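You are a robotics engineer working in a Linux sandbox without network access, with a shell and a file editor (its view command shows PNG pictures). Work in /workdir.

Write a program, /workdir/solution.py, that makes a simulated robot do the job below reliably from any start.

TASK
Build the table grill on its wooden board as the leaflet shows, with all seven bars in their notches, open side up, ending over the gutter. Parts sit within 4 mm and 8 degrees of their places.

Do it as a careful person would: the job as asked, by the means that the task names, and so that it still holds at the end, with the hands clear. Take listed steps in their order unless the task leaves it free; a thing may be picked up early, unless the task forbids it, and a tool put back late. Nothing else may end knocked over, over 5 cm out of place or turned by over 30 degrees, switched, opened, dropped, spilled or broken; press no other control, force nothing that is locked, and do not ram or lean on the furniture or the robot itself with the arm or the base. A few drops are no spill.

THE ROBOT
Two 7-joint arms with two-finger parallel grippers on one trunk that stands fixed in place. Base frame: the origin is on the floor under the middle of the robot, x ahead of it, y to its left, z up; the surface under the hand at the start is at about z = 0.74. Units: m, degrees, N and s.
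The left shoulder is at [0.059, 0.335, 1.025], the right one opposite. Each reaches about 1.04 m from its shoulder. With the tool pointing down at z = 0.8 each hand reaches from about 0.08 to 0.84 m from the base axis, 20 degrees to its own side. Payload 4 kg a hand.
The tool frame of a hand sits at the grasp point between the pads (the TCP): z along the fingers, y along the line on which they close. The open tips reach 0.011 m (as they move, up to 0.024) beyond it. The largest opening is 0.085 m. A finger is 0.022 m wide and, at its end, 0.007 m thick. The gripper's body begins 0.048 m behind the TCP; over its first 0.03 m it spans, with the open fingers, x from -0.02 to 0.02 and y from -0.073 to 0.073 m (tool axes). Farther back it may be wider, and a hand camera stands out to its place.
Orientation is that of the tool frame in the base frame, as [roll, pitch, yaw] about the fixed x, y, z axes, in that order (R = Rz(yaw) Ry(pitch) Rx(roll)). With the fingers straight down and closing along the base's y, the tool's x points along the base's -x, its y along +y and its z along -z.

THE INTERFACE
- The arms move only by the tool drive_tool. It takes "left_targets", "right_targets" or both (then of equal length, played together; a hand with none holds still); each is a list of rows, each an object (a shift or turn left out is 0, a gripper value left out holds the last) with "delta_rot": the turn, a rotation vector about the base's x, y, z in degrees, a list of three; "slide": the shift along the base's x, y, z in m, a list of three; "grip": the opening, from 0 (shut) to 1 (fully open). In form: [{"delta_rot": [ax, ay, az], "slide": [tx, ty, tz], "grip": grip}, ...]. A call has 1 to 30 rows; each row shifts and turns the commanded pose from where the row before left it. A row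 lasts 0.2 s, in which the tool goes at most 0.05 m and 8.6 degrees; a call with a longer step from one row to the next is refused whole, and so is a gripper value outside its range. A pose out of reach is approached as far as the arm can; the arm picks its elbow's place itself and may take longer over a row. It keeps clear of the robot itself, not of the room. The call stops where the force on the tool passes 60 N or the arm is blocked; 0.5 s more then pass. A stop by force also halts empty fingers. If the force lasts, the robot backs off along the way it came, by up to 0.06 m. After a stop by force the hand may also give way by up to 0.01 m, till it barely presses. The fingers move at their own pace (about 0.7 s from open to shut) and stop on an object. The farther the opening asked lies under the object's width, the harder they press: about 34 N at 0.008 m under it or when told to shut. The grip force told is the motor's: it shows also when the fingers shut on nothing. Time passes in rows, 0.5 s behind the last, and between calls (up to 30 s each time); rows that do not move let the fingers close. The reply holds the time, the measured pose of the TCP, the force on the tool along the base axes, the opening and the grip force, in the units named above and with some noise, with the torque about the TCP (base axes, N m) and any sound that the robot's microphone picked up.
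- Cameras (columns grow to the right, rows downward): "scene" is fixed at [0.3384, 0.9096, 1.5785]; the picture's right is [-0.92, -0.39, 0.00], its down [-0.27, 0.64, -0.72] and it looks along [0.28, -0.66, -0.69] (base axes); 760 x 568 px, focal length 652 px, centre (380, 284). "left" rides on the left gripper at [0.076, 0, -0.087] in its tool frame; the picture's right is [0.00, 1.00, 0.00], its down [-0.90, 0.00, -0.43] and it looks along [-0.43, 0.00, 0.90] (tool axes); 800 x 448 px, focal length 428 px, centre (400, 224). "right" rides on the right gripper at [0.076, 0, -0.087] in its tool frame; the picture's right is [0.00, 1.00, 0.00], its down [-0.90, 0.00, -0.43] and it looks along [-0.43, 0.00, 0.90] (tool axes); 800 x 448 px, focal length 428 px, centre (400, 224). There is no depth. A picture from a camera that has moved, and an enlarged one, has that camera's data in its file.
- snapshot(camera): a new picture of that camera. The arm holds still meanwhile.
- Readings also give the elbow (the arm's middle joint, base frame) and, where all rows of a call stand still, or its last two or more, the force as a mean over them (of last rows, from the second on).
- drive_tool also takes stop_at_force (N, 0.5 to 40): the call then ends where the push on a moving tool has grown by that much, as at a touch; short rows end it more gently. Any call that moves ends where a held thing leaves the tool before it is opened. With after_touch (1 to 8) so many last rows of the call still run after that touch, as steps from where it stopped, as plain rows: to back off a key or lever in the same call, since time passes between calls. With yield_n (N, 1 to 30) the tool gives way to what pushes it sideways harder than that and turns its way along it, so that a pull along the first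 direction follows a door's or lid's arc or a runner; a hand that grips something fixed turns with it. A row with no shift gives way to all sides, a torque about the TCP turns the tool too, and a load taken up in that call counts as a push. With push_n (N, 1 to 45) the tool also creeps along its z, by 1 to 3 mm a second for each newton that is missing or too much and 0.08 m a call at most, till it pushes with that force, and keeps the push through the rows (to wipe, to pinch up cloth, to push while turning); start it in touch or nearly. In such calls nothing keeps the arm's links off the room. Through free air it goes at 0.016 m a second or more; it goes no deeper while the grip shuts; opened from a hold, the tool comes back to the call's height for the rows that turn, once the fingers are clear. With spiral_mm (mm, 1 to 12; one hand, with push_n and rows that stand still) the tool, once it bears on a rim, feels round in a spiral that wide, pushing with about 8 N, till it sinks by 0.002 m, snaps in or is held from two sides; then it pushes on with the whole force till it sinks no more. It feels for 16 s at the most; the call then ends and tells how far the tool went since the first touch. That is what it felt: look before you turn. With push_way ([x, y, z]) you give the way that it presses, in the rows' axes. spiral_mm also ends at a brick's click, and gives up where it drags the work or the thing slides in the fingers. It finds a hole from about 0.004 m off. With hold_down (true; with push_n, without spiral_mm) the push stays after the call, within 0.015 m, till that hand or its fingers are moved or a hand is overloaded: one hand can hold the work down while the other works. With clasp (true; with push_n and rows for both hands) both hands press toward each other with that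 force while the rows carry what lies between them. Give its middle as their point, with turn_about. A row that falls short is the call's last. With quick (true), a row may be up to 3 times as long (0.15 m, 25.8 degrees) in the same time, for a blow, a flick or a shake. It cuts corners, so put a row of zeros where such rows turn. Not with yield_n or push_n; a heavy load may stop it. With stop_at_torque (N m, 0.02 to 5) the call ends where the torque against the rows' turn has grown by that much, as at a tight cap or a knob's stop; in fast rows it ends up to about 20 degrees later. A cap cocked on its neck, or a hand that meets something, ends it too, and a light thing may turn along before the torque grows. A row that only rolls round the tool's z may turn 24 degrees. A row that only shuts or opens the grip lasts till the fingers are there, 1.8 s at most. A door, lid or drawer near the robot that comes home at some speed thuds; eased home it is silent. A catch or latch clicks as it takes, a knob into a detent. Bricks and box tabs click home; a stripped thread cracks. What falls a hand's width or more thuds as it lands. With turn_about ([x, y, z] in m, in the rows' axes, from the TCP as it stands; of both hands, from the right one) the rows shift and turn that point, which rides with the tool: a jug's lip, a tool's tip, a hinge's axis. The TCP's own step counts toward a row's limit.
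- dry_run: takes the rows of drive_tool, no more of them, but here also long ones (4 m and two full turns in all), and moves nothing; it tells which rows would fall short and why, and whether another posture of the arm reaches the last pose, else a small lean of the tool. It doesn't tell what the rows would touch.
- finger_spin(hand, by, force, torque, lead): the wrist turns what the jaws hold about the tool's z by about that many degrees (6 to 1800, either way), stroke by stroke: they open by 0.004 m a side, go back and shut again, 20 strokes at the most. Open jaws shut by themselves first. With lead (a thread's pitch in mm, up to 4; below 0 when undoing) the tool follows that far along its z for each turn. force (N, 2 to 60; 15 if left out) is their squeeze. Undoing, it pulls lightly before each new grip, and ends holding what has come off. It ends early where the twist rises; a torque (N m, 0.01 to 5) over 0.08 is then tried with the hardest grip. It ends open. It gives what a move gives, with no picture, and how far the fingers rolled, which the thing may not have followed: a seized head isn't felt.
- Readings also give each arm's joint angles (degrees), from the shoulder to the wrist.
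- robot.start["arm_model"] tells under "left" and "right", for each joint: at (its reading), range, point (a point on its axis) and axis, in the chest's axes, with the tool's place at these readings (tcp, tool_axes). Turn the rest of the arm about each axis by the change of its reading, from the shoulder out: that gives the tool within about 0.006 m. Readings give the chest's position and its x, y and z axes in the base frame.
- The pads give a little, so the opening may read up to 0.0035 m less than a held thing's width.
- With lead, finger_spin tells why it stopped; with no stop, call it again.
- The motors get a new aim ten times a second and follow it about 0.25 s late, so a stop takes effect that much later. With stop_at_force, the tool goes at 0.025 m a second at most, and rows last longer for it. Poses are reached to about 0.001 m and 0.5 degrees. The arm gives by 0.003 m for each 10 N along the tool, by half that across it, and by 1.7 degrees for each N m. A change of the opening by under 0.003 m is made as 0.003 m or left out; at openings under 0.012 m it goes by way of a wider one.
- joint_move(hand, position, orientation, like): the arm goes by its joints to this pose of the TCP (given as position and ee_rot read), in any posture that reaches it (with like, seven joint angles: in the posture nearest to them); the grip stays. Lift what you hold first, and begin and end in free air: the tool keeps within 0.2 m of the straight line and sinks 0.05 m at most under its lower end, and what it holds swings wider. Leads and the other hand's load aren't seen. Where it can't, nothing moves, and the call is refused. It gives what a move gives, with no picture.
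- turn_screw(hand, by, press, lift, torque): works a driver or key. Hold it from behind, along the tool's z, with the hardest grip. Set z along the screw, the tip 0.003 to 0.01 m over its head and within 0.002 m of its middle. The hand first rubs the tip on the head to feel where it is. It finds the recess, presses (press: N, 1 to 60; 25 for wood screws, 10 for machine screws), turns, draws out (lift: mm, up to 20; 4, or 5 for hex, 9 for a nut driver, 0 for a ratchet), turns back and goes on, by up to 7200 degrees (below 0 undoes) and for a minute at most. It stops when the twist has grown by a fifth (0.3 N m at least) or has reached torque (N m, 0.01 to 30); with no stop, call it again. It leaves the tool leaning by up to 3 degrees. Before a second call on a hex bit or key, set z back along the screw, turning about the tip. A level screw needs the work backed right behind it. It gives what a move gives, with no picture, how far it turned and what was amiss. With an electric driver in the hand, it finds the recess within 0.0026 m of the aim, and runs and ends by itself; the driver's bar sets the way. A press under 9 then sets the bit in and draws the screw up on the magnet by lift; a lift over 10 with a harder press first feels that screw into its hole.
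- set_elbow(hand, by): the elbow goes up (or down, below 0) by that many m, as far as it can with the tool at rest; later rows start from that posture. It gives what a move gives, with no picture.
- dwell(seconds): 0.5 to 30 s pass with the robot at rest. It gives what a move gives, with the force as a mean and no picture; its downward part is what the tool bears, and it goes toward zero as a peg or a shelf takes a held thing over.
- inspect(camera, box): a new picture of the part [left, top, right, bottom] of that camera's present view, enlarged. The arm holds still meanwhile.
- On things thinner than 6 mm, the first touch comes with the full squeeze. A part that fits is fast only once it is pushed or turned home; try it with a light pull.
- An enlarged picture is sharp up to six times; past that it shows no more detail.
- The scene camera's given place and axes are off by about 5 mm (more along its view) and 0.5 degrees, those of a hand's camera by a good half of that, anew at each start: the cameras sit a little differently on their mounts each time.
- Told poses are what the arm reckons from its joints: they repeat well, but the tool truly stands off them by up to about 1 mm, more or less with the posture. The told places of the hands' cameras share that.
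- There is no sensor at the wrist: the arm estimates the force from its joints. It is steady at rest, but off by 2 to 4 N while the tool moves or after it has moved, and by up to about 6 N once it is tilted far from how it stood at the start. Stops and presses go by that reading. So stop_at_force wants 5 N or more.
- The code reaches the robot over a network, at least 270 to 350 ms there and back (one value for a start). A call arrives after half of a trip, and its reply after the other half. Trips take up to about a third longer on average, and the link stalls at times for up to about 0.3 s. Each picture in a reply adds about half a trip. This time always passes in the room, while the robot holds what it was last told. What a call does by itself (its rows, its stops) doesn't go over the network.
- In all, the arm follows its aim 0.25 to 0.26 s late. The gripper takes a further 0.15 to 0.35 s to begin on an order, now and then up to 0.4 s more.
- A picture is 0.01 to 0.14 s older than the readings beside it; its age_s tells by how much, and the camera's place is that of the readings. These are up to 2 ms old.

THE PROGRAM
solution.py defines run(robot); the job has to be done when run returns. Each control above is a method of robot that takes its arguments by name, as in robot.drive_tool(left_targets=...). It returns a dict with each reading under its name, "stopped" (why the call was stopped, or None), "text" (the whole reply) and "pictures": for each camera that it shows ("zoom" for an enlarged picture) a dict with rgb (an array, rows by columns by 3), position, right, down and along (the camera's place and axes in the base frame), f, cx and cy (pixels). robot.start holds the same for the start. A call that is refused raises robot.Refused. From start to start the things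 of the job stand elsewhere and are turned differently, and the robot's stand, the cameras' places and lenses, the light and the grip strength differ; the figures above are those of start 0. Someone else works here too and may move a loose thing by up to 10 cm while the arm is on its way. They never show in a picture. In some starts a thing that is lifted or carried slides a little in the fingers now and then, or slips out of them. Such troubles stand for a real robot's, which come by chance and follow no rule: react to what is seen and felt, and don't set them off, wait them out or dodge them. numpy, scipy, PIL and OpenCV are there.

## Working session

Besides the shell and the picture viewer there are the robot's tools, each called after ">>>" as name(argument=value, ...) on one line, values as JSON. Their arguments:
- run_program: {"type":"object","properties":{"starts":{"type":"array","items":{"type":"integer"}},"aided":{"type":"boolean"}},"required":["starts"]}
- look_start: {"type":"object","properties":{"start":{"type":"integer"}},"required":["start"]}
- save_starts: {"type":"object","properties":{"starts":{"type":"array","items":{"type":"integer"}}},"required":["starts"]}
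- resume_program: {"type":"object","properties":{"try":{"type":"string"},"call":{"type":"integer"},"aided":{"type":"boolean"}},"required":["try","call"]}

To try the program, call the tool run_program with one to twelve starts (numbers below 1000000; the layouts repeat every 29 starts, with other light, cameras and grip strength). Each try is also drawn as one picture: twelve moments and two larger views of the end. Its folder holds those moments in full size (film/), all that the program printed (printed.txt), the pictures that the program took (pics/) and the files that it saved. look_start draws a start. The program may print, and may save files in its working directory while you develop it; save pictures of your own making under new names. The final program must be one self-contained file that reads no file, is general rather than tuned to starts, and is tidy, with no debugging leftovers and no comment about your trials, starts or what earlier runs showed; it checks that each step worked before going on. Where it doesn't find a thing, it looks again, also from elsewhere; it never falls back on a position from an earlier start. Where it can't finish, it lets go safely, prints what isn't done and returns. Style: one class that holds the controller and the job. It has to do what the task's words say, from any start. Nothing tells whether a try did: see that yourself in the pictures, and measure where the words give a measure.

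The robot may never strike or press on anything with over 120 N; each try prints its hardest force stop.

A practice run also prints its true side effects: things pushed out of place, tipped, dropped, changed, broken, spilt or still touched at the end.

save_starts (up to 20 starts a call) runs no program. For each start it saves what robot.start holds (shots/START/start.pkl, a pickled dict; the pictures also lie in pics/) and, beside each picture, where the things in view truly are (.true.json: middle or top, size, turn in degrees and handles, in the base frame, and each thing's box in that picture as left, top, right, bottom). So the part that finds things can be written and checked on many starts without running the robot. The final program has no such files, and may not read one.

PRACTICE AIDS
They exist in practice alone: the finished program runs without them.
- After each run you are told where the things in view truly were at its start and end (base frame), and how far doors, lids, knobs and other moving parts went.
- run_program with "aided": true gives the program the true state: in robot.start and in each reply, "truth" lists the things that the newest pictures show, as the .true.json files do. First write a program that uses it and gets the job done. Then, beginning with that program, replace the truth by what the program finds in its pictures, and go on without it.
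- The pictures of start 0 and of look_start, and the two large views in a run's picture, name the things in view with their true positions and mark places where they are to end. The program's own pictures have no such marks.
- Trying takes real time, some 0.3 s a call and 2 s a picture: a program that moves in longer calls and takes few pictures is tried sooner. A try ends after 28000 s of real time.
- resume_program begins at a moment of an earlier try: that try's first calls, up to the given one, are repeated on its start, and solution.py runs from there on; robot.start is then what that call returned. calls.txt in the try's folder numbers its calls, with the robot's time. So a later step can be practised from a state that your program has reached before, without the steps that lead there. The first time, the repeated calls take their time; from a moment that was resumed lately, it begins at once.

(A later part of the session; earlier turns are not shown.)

```bash
cd /workdir; ls; ls src tmp runs; wc -l src/*; cat build.sh; cat py
```

```text
__pycache__
build.sh
dev.py
devcal.py
explore_base.py
mont.py
pics
py
rect.py
runs
shots
solution.py
src
start0
t
tmp
tools.py
runs:
002_start0
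003_start0
004_start0
005_start13
006_start0
006_start1
006_start10
006_start11
006_start2
006_start3
006_start4
006_start5
006_start6
006_start7
006_start8
006_start9
007_start13
008_start13
009_start13
010_start13
011_start13
012_start13
013_start1
013_start11
013_start14

src:
p0_head.py
p1_shapes.py
p2_vision.py
p3_find.py
p4_arms.py
p5_job.py

tmp:
cal.pkl
d0.png
d1.png
d10.png
d2.png
d3.png
d5.png
d6.png
d7.png
d9.png
debug.py
e1.py
exp_small.py
exp_survey.py
geo0.pkl
geo13.pkl
lib.py
m1.png
m2.png
o1.txt
o2.txt
padm.py
pose_bar.pkl
pose_board.pkl
pose_ember.pkl
pose_gutter.pkl
pose_leg.pkl
pose_pan.pkl
pose_rail.pkl
t1.py
t10.py
t11.py
t12.py
t2.py
t3.py
t4.py
t5.py
t6.py
t7.py
t8.py
t9.py
t9b.py
things0.pkl
things1.pkl
things10.pkl
things2.pkl
things3.pkl
things5.pkl
things6.pkl
things7.pkl
things9.pkl
   73 src/p0_head.py
  207 src/p1_shapes.py
  231 src/p2_vision.py
  170 src/p3_find.py
  275 src/p4_arms.py
  456 src/p5_job.py
 1412 total
#!/bin/bash
# build.sh [final | extra.py]
cd /workdir
if [ "$1" = final ]; then cat src/p*.py > solution.py; else cat src/p*.py tmp/debug.py $1 > solution.py; fi
python3 -m py_compile solution.py && wc -l solution.py
#!/bin/bash
cd /workdir; PYTHONPATH=/workdir:$PYTHONPATH exec python3 "$@"
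```

```bash
cd /workdir; cat src/p0_head.py src/p1_shapes.py
```

```text
"""Builds the table grill: legs, fire pan, ember pan, gutter, rails and bars, in the leaflet's order.

Every part is known by its shape. The hand cameras find the parts by colour and fit the shapes to
the pictures' edges, on the table, in the hand and in their seats. Poses are 4 x 4 matrices in the
base frame (m); shapes are given in mm.
"""
import itertools
from functools import lru_cache
from types import SimpleNamespace

import cv2
import numpy as np
from scipy.spatial import ConvexHull
from scipy.spatial.transform import Rotation

MM = 0.001
DEG = np.pi / 180
TABLE = 0.74
UP = np.array([0.0, 0.0, 1.0])
HANDS = ("left", "right")
RANDOM = np.random.default_rng(0)


# ---------------------------------------------------------------- poses

def frame(position=(0, 0, 0), axes=np.eye(3)):
    pose = np.eye(4)
    pose[:3, :3], pose[:3, 3] = axes, position
    return pose


def shift(x=0.0, y=0.0, z=0.0):
    return frame((x, y, z))


def turn(axes, degrees):
    return frame(axes=Rotation.from_euler(axes, degrees, degrees=True).as_matrix())


def twist(x):
    """The pose of a shift x[:3] and a rotation vector x[3:]."""
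    return frame(x[:3], cv2.Rodrigues(np.asarray(x[3:6], float))[0])


def inverse(pose):
    return frame(-pose[:3, 3] @ pose[:3, :3], pose[:3, :3].T)


def carry(pose, points):
    return np.asarray(points) @ pose[:3, :3].T + pose[:3, 3]


def unit(vector):
    vector = np.asarray(vector, float)
    return vector / np.maximum(np.linalg.norm(vector, axis=-1, keepdims=True), 1e-12)


def heading(pose):
    return np.degrees(np.arctan2(pose[1, 0], pose[0, 0]))


def rotation_between(a, b):
    """The rotation vector (degrees, base axes) that turns pose a into pose b."""
    return Rotation.from_matrix(b[:3, :3] @ a[:3, :3].T).as_rotvec(degrees=True)


def spread(x=0.0, y=0.0, z=0.0, roll=0.0, pitch=0.0, yaw=0.0):
    """Standard deviations of a pose, from mm and degrees."""
    return np.array([x * MM, y * MM, z * MM, roll * DEG, pitch * DEG, yaw * DEG])


LEVEL, ON_SIDE, UPSIDE_DOWN, LYING = np.eye(4), turn("x", 90), turn("x", 180), turn("y", 90)


# ---------------------------------------------------------------- shapes

def box(x0, x1, y0, y1, z0, z1):
    return np.array(list(itertools.product((x0, x1), (y0, y1), (z0, z1))), float)


def prism(outline, axis, low, high):
    return np.array([np.insert(np.array(point, float), axis, end) for point in outline for end in (low, high)])


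def ring(radius, z, x=0.0, y=0.0, count=24):
    angles = np.arange(count) * 2 * np.pi / count
    return np.c_[x + radius * np.cos(angles), y + radius * np.sin(angles), np.full(count, z)]


def lathe(*profile):
    return np.vstack([ring(radius, z) for radius, z in profile])


def mirrored(pieces, axis):
    return pieces + [piece * np.where(np.arange(3) == axis, -1, 1) for piece in pieces]


def tray(length, width, height, wall, radius):
    """An open box with a rounded rim: its four walls, and its floor and round corners."""
    arc = np.linspace(0, np.pi, 9)
    section = np.vstack([[(-wall, 0), (-0.8, 0), (0, 0.8)],
                         np.c_[wall / 2 * (np.cos(arc) - 1), height + wall / 2 * (np.sin(arc) - 1)]])
    x, y = length / 2 - radius, width / 2 - radius
    corner = np.vstack([np.c_[(x, y) + np.outer(section[:, 0] + radius, (np.cos(a), np.sin(a))), section[:, 1]]
                        for a in arc[:5:2]])
    walls = mirrored([prism(section + (width / 2, 0), 0, -x, x)], 1) + mirrored([prism(section + (length / 2, 0), 1, -y, y)], 0)
    floor = box(wall - length / 2, length / 2 - wall, wall - width / 2, width / 2 - wall, 0, wall)
    return walls, mirrored(mirrored([corner], 0), 1) + [floor]


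def faces_and_edges(corners):
    """The planes of a convex piece, and its edges as (start, end, the two faces' normals)."""
    hull = ConvexHull(corners)
    planes = hull.equations
    edges = []
    for i, neighbours in enumerate(hull.neighbors):
        for j in neighbours[neighbours > i]:
            if planes[i, :3] @ planes[j, :3] < 0.9999:
                a, b = corners[np.intersect1d(hull.simplices[i], hull.simplices[j])]
                edges.append((a, b, planes[[i, j], :3]))
    return planes[np.unique(planes.round(5) + 0.0, axis=0, return_index=True)[1]], edges


def depth_outside(planes, points):
    """How far points lie outside the nearest of some convex pieces (below 0 inside)."""
    return np.min([(points @ piece[:, :3].T + piece[:, 3]).max(-1) for piece in planes], axis=0)


def make_shape(pieces, marks=(), pitch=1.5, fillers=()):
    """A shape with points along its edges, from convex pieces, outlines drawn on it (anticlockwise) and
    convex fillers, whose edges don't show."""
    hulls = [faces_and_edges(piece * MM) for piece in pieces]
    pieces = list(pieces) + list(fillers)
    planes = [faces_and_edges(piece * MM)[0] for piece in pieces]
    lines = [(a * MM, b * MM, np.tile(unit(np.cross(mark[1] - mark[0], mark[2] - mark[1])), (2, 1)))
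             for mark in marks for a, b in zip(mark, np.roll(mark, 1, 0))]
    points, tangents, normals = [], [], []
    for a, b, pair in [edge for hull in hulls for edge in hull[1]] + lines:
        count = max(1, round(np.linalg.norm(b - a) / (pitch * MM)))
        points.append(a + np.outer((np.arange(count) + 0.5) / count, b - a))
        tangents.append(np.tile(unit(b - a), (count, 1)))
        normals.append(np.tile(pair, (count, 1, 1)))
    edges = np.repeat(np.arange(len(points)), list(map(len, points)))
    points, tangents, normals = map(np.concatenate, (points, tangents, normals))
    outward = unit(normals.sum(1))
    across = np.cross(tangents, outward)
    angles = (np.arange(24) + 0.37) * np.pi / 12
    probes = points[:, None] + 0.3 * MM * (np.cos(angles)[:, None] * outward[:, None]
                                          + np.sin(angles)[:, None] * across[:, None])
    free = (depth_outside(planes, probes) > 0).sum(1)
    bend = np.einsum("ij,ij->i", normals[:, 0], normals[:, 1])
    drawn, rounded = bend > 0.99999, (bend > 0.9) & (bend <= 0.99999)
    keep = drawn | np.where(rounded, free >= 11, (free > 3) & (np.abs(free - 12) > 1))
    corners = np.vstack(pieces) * MM
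    inner = RANDOM.uniform(corners.min(0), corners.max(0), (10000, 3))
    inner = inner[depth_outside(planes, inner) < 0]
    return SimpleNamespace(inner=inner, probes=np.vstack([points[keep][::2], inner[:40]]),
                           planes=planes, pieces=[piece * MM for piece in pieces],
                           hull=corners[ConvexHull(corners).vertices], low=corners.min(0), high=corners.max(0),
                           points=points[keep], edges=edges[keep], tangents=tangents[keep], normals=normals[keep],
                           outward=outward[keep], rounded=rounded[keep], drawn=drawn[keep],
                           hollow=((free < 12) & ~rounded)[keep])


HOLES = [(x, y) for x in (-105, 105) for y in (-60, 60)]
NOTCHES = [33 * k for k in range(-3, 4)]


def board_shape():
    return make_shape([box(-135, 135, -90, 90, 0, 24)], [ring(5.4, 24, x, y) for x, y in HOLES], 2.0)


def leg_shape():
    pin = lathe((5, 20), (5, 30.8), (3.8, 32))
    return make_shape([lathe((8.5, -20), (9.5, -19), (9.5, 19), (8.5, 20))] + mirrored([pin], 2))


def pan_shape():
    """The fire pan: its back wall lies towards +y, the gutter's hooks towards -y."""
    outer = [(77.5, 38), (50.6, 38), (50.6, 45.5), (52.5, 50), (77.5, 50)]
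    inner = [(-45.4, 38), (45.4, 38), (45.4, 45.5), (43.5, 50), (-43.5, 50), (-45.4, 45.5)]
    side = mirrored([prism(outer, 0, 122.5, 125)], 1) + [
        prism(inner, 0, 122.5, 125), box(122.5, 125, -77.5, 77.5, 0, 38), box(87, 90, -30, 30, 3, 8),
        box(70, 86.3, -109.2, -80, 24.3, 26.7), box(70, 86.3, -111.8, -109.2, 24.3, 37.5), box(114.2, 116.6, -99.8, -80, 24, 38)]
    pieces = [box(-122.5, 122.5, -77.5, 77.5, 0, 3), box(-125, 125, 77.5, 80, 0, 79.6), box(-125, 125, -80, -77.5, 0, 50)]
    return make_shape(pieces + mirrored(side, 0) + mirrored([box(-60, 60, 44, 47, 3, 8)], 1),
                      [ring(6, 3, x, y) for x, y in HOLES], 2.0)


def ember_shape():
    stripes = [np.array([(x - 2, -26, 3), (x + 2, -26, 3), (x + 2, 26, 3), (x - 2, 26, 3)], float)
               for x in 16.5 * np.arange(-4, 5)]
    walls, fillers = tray(170, 84, 24, 3, 5)
    return make_shape(walls, stripes, 2.0, fillers)


def gutter_shape():
    walls, fillers = tray(222, 26, 20, 2.5, 4)
    return make_shape(walls, (), 1.5, fillers)


def tray_solid(length, width, height, wall):
    x, y = length / 2, width / 2
    return make_shape([box(-x, x, -y, y, 0, wall)] + mirrored([box(-x, x, y - wall, y, 0, height)], 1)
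                      + mirrored([box(x - wall, x, -y, y, 0, height)], 0), pitch=2.0)


def rail_shape():
    body = prism([(-118, 0), (118, 0), (121, 4), (121, 26), (-121, 26), (-121, 4)], 1, -2, 2)
    teeth = [prism([(x + 4.5, 26), (x + 28.5, 26), (x + 22.5, 35), (x + 10.5, 35)], 1, -2, 2) for x in NOTCHES[:-1]]
    end = [prism([(103.5, 26), (121, 26), (121, 35), (109.5, 35)], 1, -2, 2), box(121, 132, -2, 2, 8, 20)]
    return make_shape([body] + teeth + mirrored(end, 0), pitch=1.2)


def rack_shape(full):
    posts = [box(62, 78, -21, 21, 8, 24)] + mirrored([box(62, 78, 27, 41, 8, 24)], 1)
    rails = mirrored([piece / MM + (0, 24, 8) for piece in rail_shape().pieces], 1)
    return make_shape([box(-80, 80, -42, 42, 0, 8)] + mirrored(posts, 0) + rails * full, pitch=3.0)


def bar_shape():
    side = [prism([(4, 0), (8, 6), (6, 6.6), (3.2, 2)], 0, -82, 82),
            prism([(8, 6), (8, 16), (6, 16), (6, 6.6)], 0, -82, 82)]
    return make_shape([prism([(-4, 0), (4, 0), (3.2, 2), (-3.2, 2)], 0, -82, 82)] + mirrored(side, 1), pitch=1.2)


SHAPES = dict(board=board_shape(), leg=leg_shape(), pan=pan_shape(), ember=ember_shape(),
              gutter=gutter_shape(), rail=rail_shape(), bar=bar_shape(),
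              rack=rack_shape(False), full_rack=rack_shape(True),
              block=make_shape([box(-100, 100, -20, 20, 0, 20)], [ring(5.4, 20, x) for x in (-75, -25, 25, 75)], 2.0),
              leaflet=make_shape([prism([(0, 0), (0, 3), (152, 262), (152, 0)], 0, -215, 215)], pitch=4.0))
SOLIDS = dict(SHAPES, ember=tray_solid(170, 84, 24, 3), gutter=tray_solid(222, 26, 20, 2.5),
              bar=make_shape([SHAPES["bar"].hull / MM]),
              leg=make_shape([np.vstack([ring(radius, z * way, count=8) for way in (-1, 1)])
                              for radius, z in ((9.5, 20), (5, 32))]))


def tip_reach(opening):
    """How far (mm) the fingertips lie beyond the TCP at this opening (mm)."""
    return np.sqrt(57.5 ** 2 - (opening / 2 - 5.7) ** 2) - 33


@lru_cache(None)
def gripper_shape(opening, whole=True):
    """The room that a hand (or only its fingers) takes at this opening (mm), in its tool frame."""
    y, tip = opening / 2, tip_reach(opening)
    knuckle = prism([(y + 2, tip - 6), (y + 10, tip - 6), (y + 13, tip - 10), (y + 31.5, tip - 48), (y + 2, tip - 48)],
                    0, -8, 8)
    wide = min(y + 42, 73)
    links = prism([(y + 2, tip - 38), (y + 14, tip - 38), (y + 32, tip - 46), (wide, -66), (wide, -90), (8, -90),
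                   (8, -70)], 0, -20, 20)
    body = [box(-36, 36, -42, 42, -100, -70), box(-59, -30, -18, 18, -122, -82), box(36, 98, -24, 24, -116, -82),
            box(30, 78, -46, 46, -200, -134), np.vstack([ring(50, -100, count=8), ring(50, -350, count=8)])]
    return make_shape(mirrored([box(-11, 11, y, y + 8, tip - 37.5, tip), knuckle, links], 1) + body * whole, pitch=4.0)


@lru_cache(None)
def pads_shape(opening):
    """The two finger pads as the hand's camera sees them, and what hides them in part."""
    y, tip = opening / 2 + 0.1, tip_reach(opening)
    outline = [(11, tip - 37.2)] + [(7 + 4 * np.cos(a), tip - 4 + 4 * np.sin(a)) for a in np.linspace(0, np.pi / 2, 5)]
    plate = prism(outline + [(-x, z) for x, z in outline], 1, y, y + 6.6)
    backs = [np.array([(11, a, tip - 37.2), (11, b, tip - 37.2), (11, b, tip - 4), (11, a, tip - 4)])
             for a, b in ((y + 1.45, y + 6.6), (-y - 6.6, -y - 1.45))]
    cover = [box(-7, 7, y + 1.5, y + 13, tip - 50, tip - 6), box(-20, 20, y + 1, y + 32, tip - 60, tip - 38.5)]
    return make_shape(mirrored([plate], 1), backs, 1.0), make_shape(mirrored(cover, 1), pitch=9.0)


def gap(shape, pose, other, place, most=0.03):
    """About how far two shapes stand apart (below 0 where they overlap), but no more than most."""
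    least = most
    for a, b, relative in ((shape, other, inverse(place) @ pose), (other, shape, inverse(pose) @ place)):
        hull = carry(relative, a.hull)
        if (hull.min(0) > b.high + least).any() or (hull.max(0) < b.low - least).any():
            return least
        points = carry(relative, a.probes)
        points = points[((points > b.low - most) & (points < b.high + most)).all(1)]
        if len(points):
            least = min(least, depth_outside(b.planes, points).min())
    return least
```

```bash
cd /workdir; cat src/p2_vision.py
```

```text
# ---------------------------------------------------------------- fitting shapes to pictures

BINS = 12


def make_view(picture, eye):
    """A picture with its camera's pose, its gradients and the distances to its edges, by direction."""
    smooth = cv2.GaussianBlur(picture["rgb"].astype(np.float32), (0, 0), 0.9)
    gx, gy = (cv2.Sobel(smooth, cv2.CV_32F, *order, scale=0.125) for order in ((1, 0), (0, 1)))
    xx, yy, xy = (gx * gx).mean(2), (gy * gy).mean(2), (gx * gy).mean(2)
    size, angle = np.sqrt(np.hypot(xx - yy, 2 * xy)), 0.5 * np.arctan2(2 * xy, xx - yy)
    faint = np.maximum(0.02 * (cv2.GaussianBlur(smooth.mean(2), (0, 0), 3) + 25), 2.5 * np.median(size))
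    scaled = np.minimum(100 * size / faint, 20000)
    dx, dy = ((scaled * part(angle)).astype(np.int16) for part in (np.cos, np.sin))
    distances = np.empty((2, BINS) + size.shape, np.uint8)
    for strong, (low, high) in enumerate(((90, 140), (220, 300))):
        edges = cv2.Canny(dx, dy, low, high, L2gradient=True) > 0
        for k in range(BINS):
            along = np.abs((angle / np.pi * BINS - k + BINS / 2) % BINS - BINS / 2) < 1.2
            distance = cv2.distanceTransform((~(edges & along)).astype(np.uint8), cv2.DIST_L2, 3)
            distances[strong, k] = np.minimum(distance * 4, 255)
    distances[..., [0, -1], :] = distances[..., [0, -1]] = 255
    return SimpleNamespace(rgb=picture["rgb"], eye=eye, f=picture["f"], gx=gx, gy=gy, faint=faint,
                           centre=np.array([picture["cx"], picture["cy"]]) - 0.5, distances=distances,
                           size=np.array(size.shape[::-1]), blockers=[])


def project(view, points):
    """The pixels of points that are given in the camera's frame."""
    return view.centre + view.f * points[..., :2] / np.maximum(points[..., 2:], 0.01)


def sample(image, pixels, mode=cv2.INTER_LINEAR):
    pixels = pixels.astype(np.float32)
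    return cv2.remap(image, pixels[..., 0], pixels[..., 1], mode, borderMode=cv2.BORDER_REPLICATE)


def hidden(points, shape, pose):
    """Which points (camera frame) lie behind the shape at this pose (camera frame)."""
    back = inverse(pose)
    eye = back[:3, 3]
    rays = points @ back[:3, :3].T
    covered = np.zeros(len(points), bool)
    with np.errstate(divide="ignore", invalid="ignore"):
        a, b = (shape.low - eye) / rays, (shape.high - eye) / rays
        near = np.flatnonzero(np.minimum(a, b).max(1).clip(0) <= np.maximum(a, b).min(1).clip(None, 1))
        for planes in shape.planes if len(near) else ():
            slope = rays[near] @ planes[:, :3].T + 1e-12
            meet = -(planes[:, :3] @ eye + planes[:, 3]) / slope
            covered[near] |= np.where(slope < 0, meet, 0).max(1) < np.where(slope > 0, meet, 1).min(1).clip(None, 1)
    return covered


def visible_edges(view, shape, pose, blockers):
    """The shape's edge points that show in the view, their normals in the picture and their weights.

    The shape's pose is in the camera's frame; blockers are (shape, pose in the base frame).
    """
    points = carry(pose, shape.points)
    facing = np.einsum("ijk,ik->ij", shape.normals @ pose[:3, :3].T, unit(points)) < 0
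    outline = (facing[:, 0] != facing[:, 1]) & ~shape.hollow
    pixels = project(view, points)
    index = np.flatnonzero((outline | (facing.any(1) & ~shape.rounded)) & (points[:, 2] > 0.03)
                           & ((pixels > 4) & (pixels < view.size - 5)).all(1))
    lifted = carry(pose, shape.points[index] + 0.4 * MM * shape.outward[index])
    covered = hidden(lifted, shape, pose)
    for other, place in list(blockers) + view.blockers:
        covered |= hidden(lifted, other, inverse(view.eye) @ place)
    index = index[~covered]
    along = project(view, points[index] + MM * shape.tangents[index] @ pose[:3, :3].T) - pixels[index]
    length = np.linalg.norm(along, axis=1) * points[index, 2] / (view.f * MM)
    weights = np.where(outline | shape.drawn, 1.0, np.where(shape.hollow, 0.25, 0.5))[index] * length.clip(0, 1)
    return index, unit(along)[:, ::-1] * (1, -1), weights


def linearise(term, x, free):
    """A term's visible edge points at the parameters x: where they show and how they move with x."""
    view, shape, place, blockers = term
    pose = place(x)
    index, normals, weights = visible_edges(view, shape, pose, blockers)
    points = carry(pose, shape.points[index])
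    pixels = project(view, points)
    steps = np.eye(len(x))[free] * 1e-4
    slopes = np.stack([project(view, carry(place(x + step), shape.points[index])) - pixels for step in steps], -1) / 1e-4
    bins = np.round(np.arctan2(normals[:, 1], normals[:, 0]) / np.pi * BINS).astype(int) % BINS
    scale = view.f * MM / points[:, 2]
    noise = np.hypot(0.5, 0.15 * scale)
    shared = np.bincount(shape.edges[index], weights)[shape.edges[index]] * (0.1 + 0.06 * scale ** 2)
    return SimpleNamespace(view=view, pixels=pixels, normals=normals, slopes=slopes, bins=bins, scale=scale, noise=noise,
                           weights=weights, trust=weights / (4 * noise ** 2 + shared),
                           across=np.einsum("ij,ijk->ik", normals, slopes))


def visible_lines(terms, x, free):
    return [edges for edges in (linearise(term, x, free) for term in terms) if len(edges.weights) >= 8]


def votes(lines):
    """Each edge point's share in fixing each of the parameters."""
    pull = np.concatenate([(edges.across * (edges.weights / edges.scale)[:, None]) ** 2 for edges in lines]) + 1e-15
    return np.split(pull / pull.sum(0), np.cumsum([len(edges.weights) for edges in lines])[:-1])


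def edge_match(edges, pixels, pick=slice(None), blur=0.0):
    """How well (0 to 1) each of the picked edge points meets a picture's edge, were it at these pixels."""
    width, height = edges.view.size
    spots = np.rint(pixels).astype(np.int32)
    flat = (edges.bins[pick] * height + spots[..., 1].clip(0, height - 1)) * width + spots[..., 0].clip(0, width - 1)
    blur = max(blur, 1.1, 0.35 * edges.scale.mean())
    table = np.exp(-0.5 * (np.arange(256) / (4 * blur)) ** 2).astype(np.float32)
    table[255] = 0
    return sum(share * table[level.ravel()[flat]] for share, level in zip((0.6, 0.4), edges.view.distances))


def coarse_search(lines, offset, sigma):
    """The step of the parameters that brings most edge points onto edges, by ever narrower random trials."""
    shares = [np.cumsum(share.mean(1)) for share in votes(lines)]
    picks = [np.searchsorted(share, np.arange(0.5, 400 * share[-1]) / 400) for share in shares]
    sway = np.sqrt(np.mean(np.concatenate([(edges.slopes * sigma / edges.scale[:, None, None]) ** 2 for edges in lines]).sum(1), axis=0))
    width = np.linalg.norm(sway)
    steps = np.vstack([np.zeros(len(sigma)), RANDOM.normal(size=(1500, len(sigma))) * sigma - offset])
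    while True:
        width *= 0.55
        score = -0.004 * (((steps + offset) / sigma) ** 2).sum(1)
        for edges, pick in zip(lines, picks):
            moved = edges.pixels[pick] + (steps @ edges.slopes[pick].reshape(-1, len(sigma)).T).reshape(len(steps), len(pick), 2)
            score += edge_match(edges, moved, pick, 0.4 * width * edges.scale.mean()).sum(1) / 400
        best = steps[np.argsort(-score)[:40]]
        if width <= 0.7:
            return best[0]
        jump = np.minimum(0.5 * width / (sway + 1e-9), 0.6) * sigma
        noise = RANDOM.normal(size=(600, len(sigma))) * (RANDOM.random((600, len(sigma))) < 0.6)
        steps = np.vstack([best, np.repeat(best, 15, 0) + noise * jump])


def edge_offsets(edges):
    """For each edge point the distances (pixels) to the edges across it, and how clear each of them is."""
    view = edges.view
    reach = np.arange(-7, 7.1, 0.5)
    line = edges.pixels[:, None] + reach[:, None] * edges.normals[:, None]
    along = edges.normals[:, None, ::-1] * (1, -1)
    gx, gy = (sum(sample(image, line + k * along) for k in (-1.5, 0, 1.5)) / 3 for image in (view.gx, view.gy))
    nx, ny = edges.normals[:, 0, None, None], edges.normals[:, 1, None, None]
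    across, lengthwise = (np.sqrt((part ** 2).mean(2)) for part in (gx * nx + gy * ny, gx * ny - gy * nx))
    before, here, after = across[:, :-2], across[:, 1:-1], across[:, 2:]
    peak = (here > before) & (here >= after) & (here > 2 * lengthwise[:, 1:-1])
    strength = (here / sample(view.faint, line[:, 1:-1])) ** 2
    offsets = reach[1:-1] + np.where(peak, 0.25 * (before - after) / np.minimum(before - 2 * here + after, -1e-9), 0)
    return offsets, peak * strength / (strength + 3)


def fit(terms, sigma, search=True, start=None):
    """The parameters (about 0, with these standard deviations) at which the shapes fit their pictures best.

    A term is (view, shape, function from the parameters to the shape's pose in the camera's frame, blockers).
    """
    free = np.flatnonzero(sigma)
    x, prior = np.zeros(len(sigma)) if start is None else start.copy(), sigma[free]
    for stage in ("coarse", "coarse", "fine", "fine")[0 if search else 2:]:
        lines = visible_lines(terms, x, free)
        if not lines:
            break
        if stage == "coarse":
            x[free] += coarse_search(lines, x[free], prior)
            continue
        offsets, clear = map(np.concatenate, zip(*map(edge_offsets, lines)))
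        slopes, noise, trust = map(np.concatenate, zip(*((edges.across, edges.noise, edges.trust) for edges in lines)))
        step = np.zeros(len(free))
        for slack in (2.0, 1.6, 1.3, 1.0, 1.0, 1.0):
            gaps = offsets - (slopes @ step)[:, None]
            belief = clear * np.exp(-0.5 * (gaps / (slack * noise[:, None])) ** 2)
            belief *= (trust / (belief.sum(1) + 0.15))[:, None]
            system = slopes.T * belief.sum(1) @ slopes + np.diag(prior ** -2)
            step = np.linalg.solve(system, slopes.T @ (belief * offsets).sum(1) - x[free] / prior ** 2)
        x[free] += step
    return x


def rate(terms, x, sigma):
    """The share of the terms' edges that meet edges of the pictures, and that share for the worst held parameter."""
    lines = visible_lines(terms, x, np.flatnonzero(sigma))
    if not lines:
        return 0.0, 0.0
    shares = sum(edge_match(edges, edges.pixels) @ share for edges, share in zip(lines, votes(lines)))
    return shares.mean(), shares.min()


def fit_pose(views, shape, pose, sigma, blockers=(), pivot=None, search=True):
    """Fits a shape's pose; sigma holds along and about the axes of the frame pivot (else the shape's own)."""
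    pivot = pose if pivot is None else pivot
    rest = inverse(pivot) @ pose
    terms = [(view, shape, lambda x, seen=inverse(view.eye) @ pivot: seen @ twist(x) @ rest, blockers)
             for view in views]
    x = fit(terms, sigma, search)
    quality, weakest = rate(terms, x, sigma)
    return SimpleNamespace(pose=pivot @ twist(x) @ rest, quality=quality, weakest=weakest, step=x)


def fit_on_grill(views, bases, shape, pose, sigmas, pivot, blockers, held):
    """Fits a part together with the errors of a near and a far view, which the grill's bases reveal.

    A held part rides with the first view. Of the ever wider sigmas, a wider one counts only if it fits clearly
    better. Gives the part's pose, and the first view's error as a pose.
    """
    centres = [frame(pivot[:3, 3]), views[1].eye]

    def error(x, k):
        return centres[k] @ twist(x[6 + 6 * k:12 + 6 * k]) @ inverse(centres[k])

    def part(x):
        return (error(x, 0) if held else LEVEL) @ pivot @ twist(x[:6]) @ inverse(pivot) @ pose

    def seen(x, k):
        return inverse(error(x, k) @ views[k].eye)

    errors = np.r_[np.zeros(6), spread(1.3, 1.3, 0.8, 0.25, 0.25, 0.3), spread(1.5, 1.5, 1.5, 0.35, 0.35, 0.35), 1.5 * MM]
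    near, far = (errors * (np.arange(19) // 6 == k) for k in (1, 2))
    grill = [[(view, base, lambda x, k=k, place=place: seen(x, k) @ place,
               [(shape, pose)] + [other for other in blockers if other[1] is not place]) for base, place in bases]
             for k, view in enumerate(views)]
    own = [(view, shape, lambda x, k=k: shift(z=k * x[18]) @ seen(x, k) @ part(x), blockers) for k, view in enumerate(views)]
    start, best = fit(grill[1], far, True, fit(grill[0], near)), None
    sigmas = [np.r_[sigma, np.zeros(13)] for sigma in sigmas]
    for sigma in sigmas:
        x = fit(grill[0] + grill[1] + own, sigma + errors, False, fit(own, sigma, True, start))
        quality, weakest = rate(own, x, sigmas[0])
        if best is None or quality > best.quality + 0.2:
            best = SimpleNamespace(pose=part(x), quality=quality, weakest=weakest, step=x, error=error(x, 0),
                                   far_error=error(x, 1), base_quality=rate(grill[1], x, far)[0])
    return best
```

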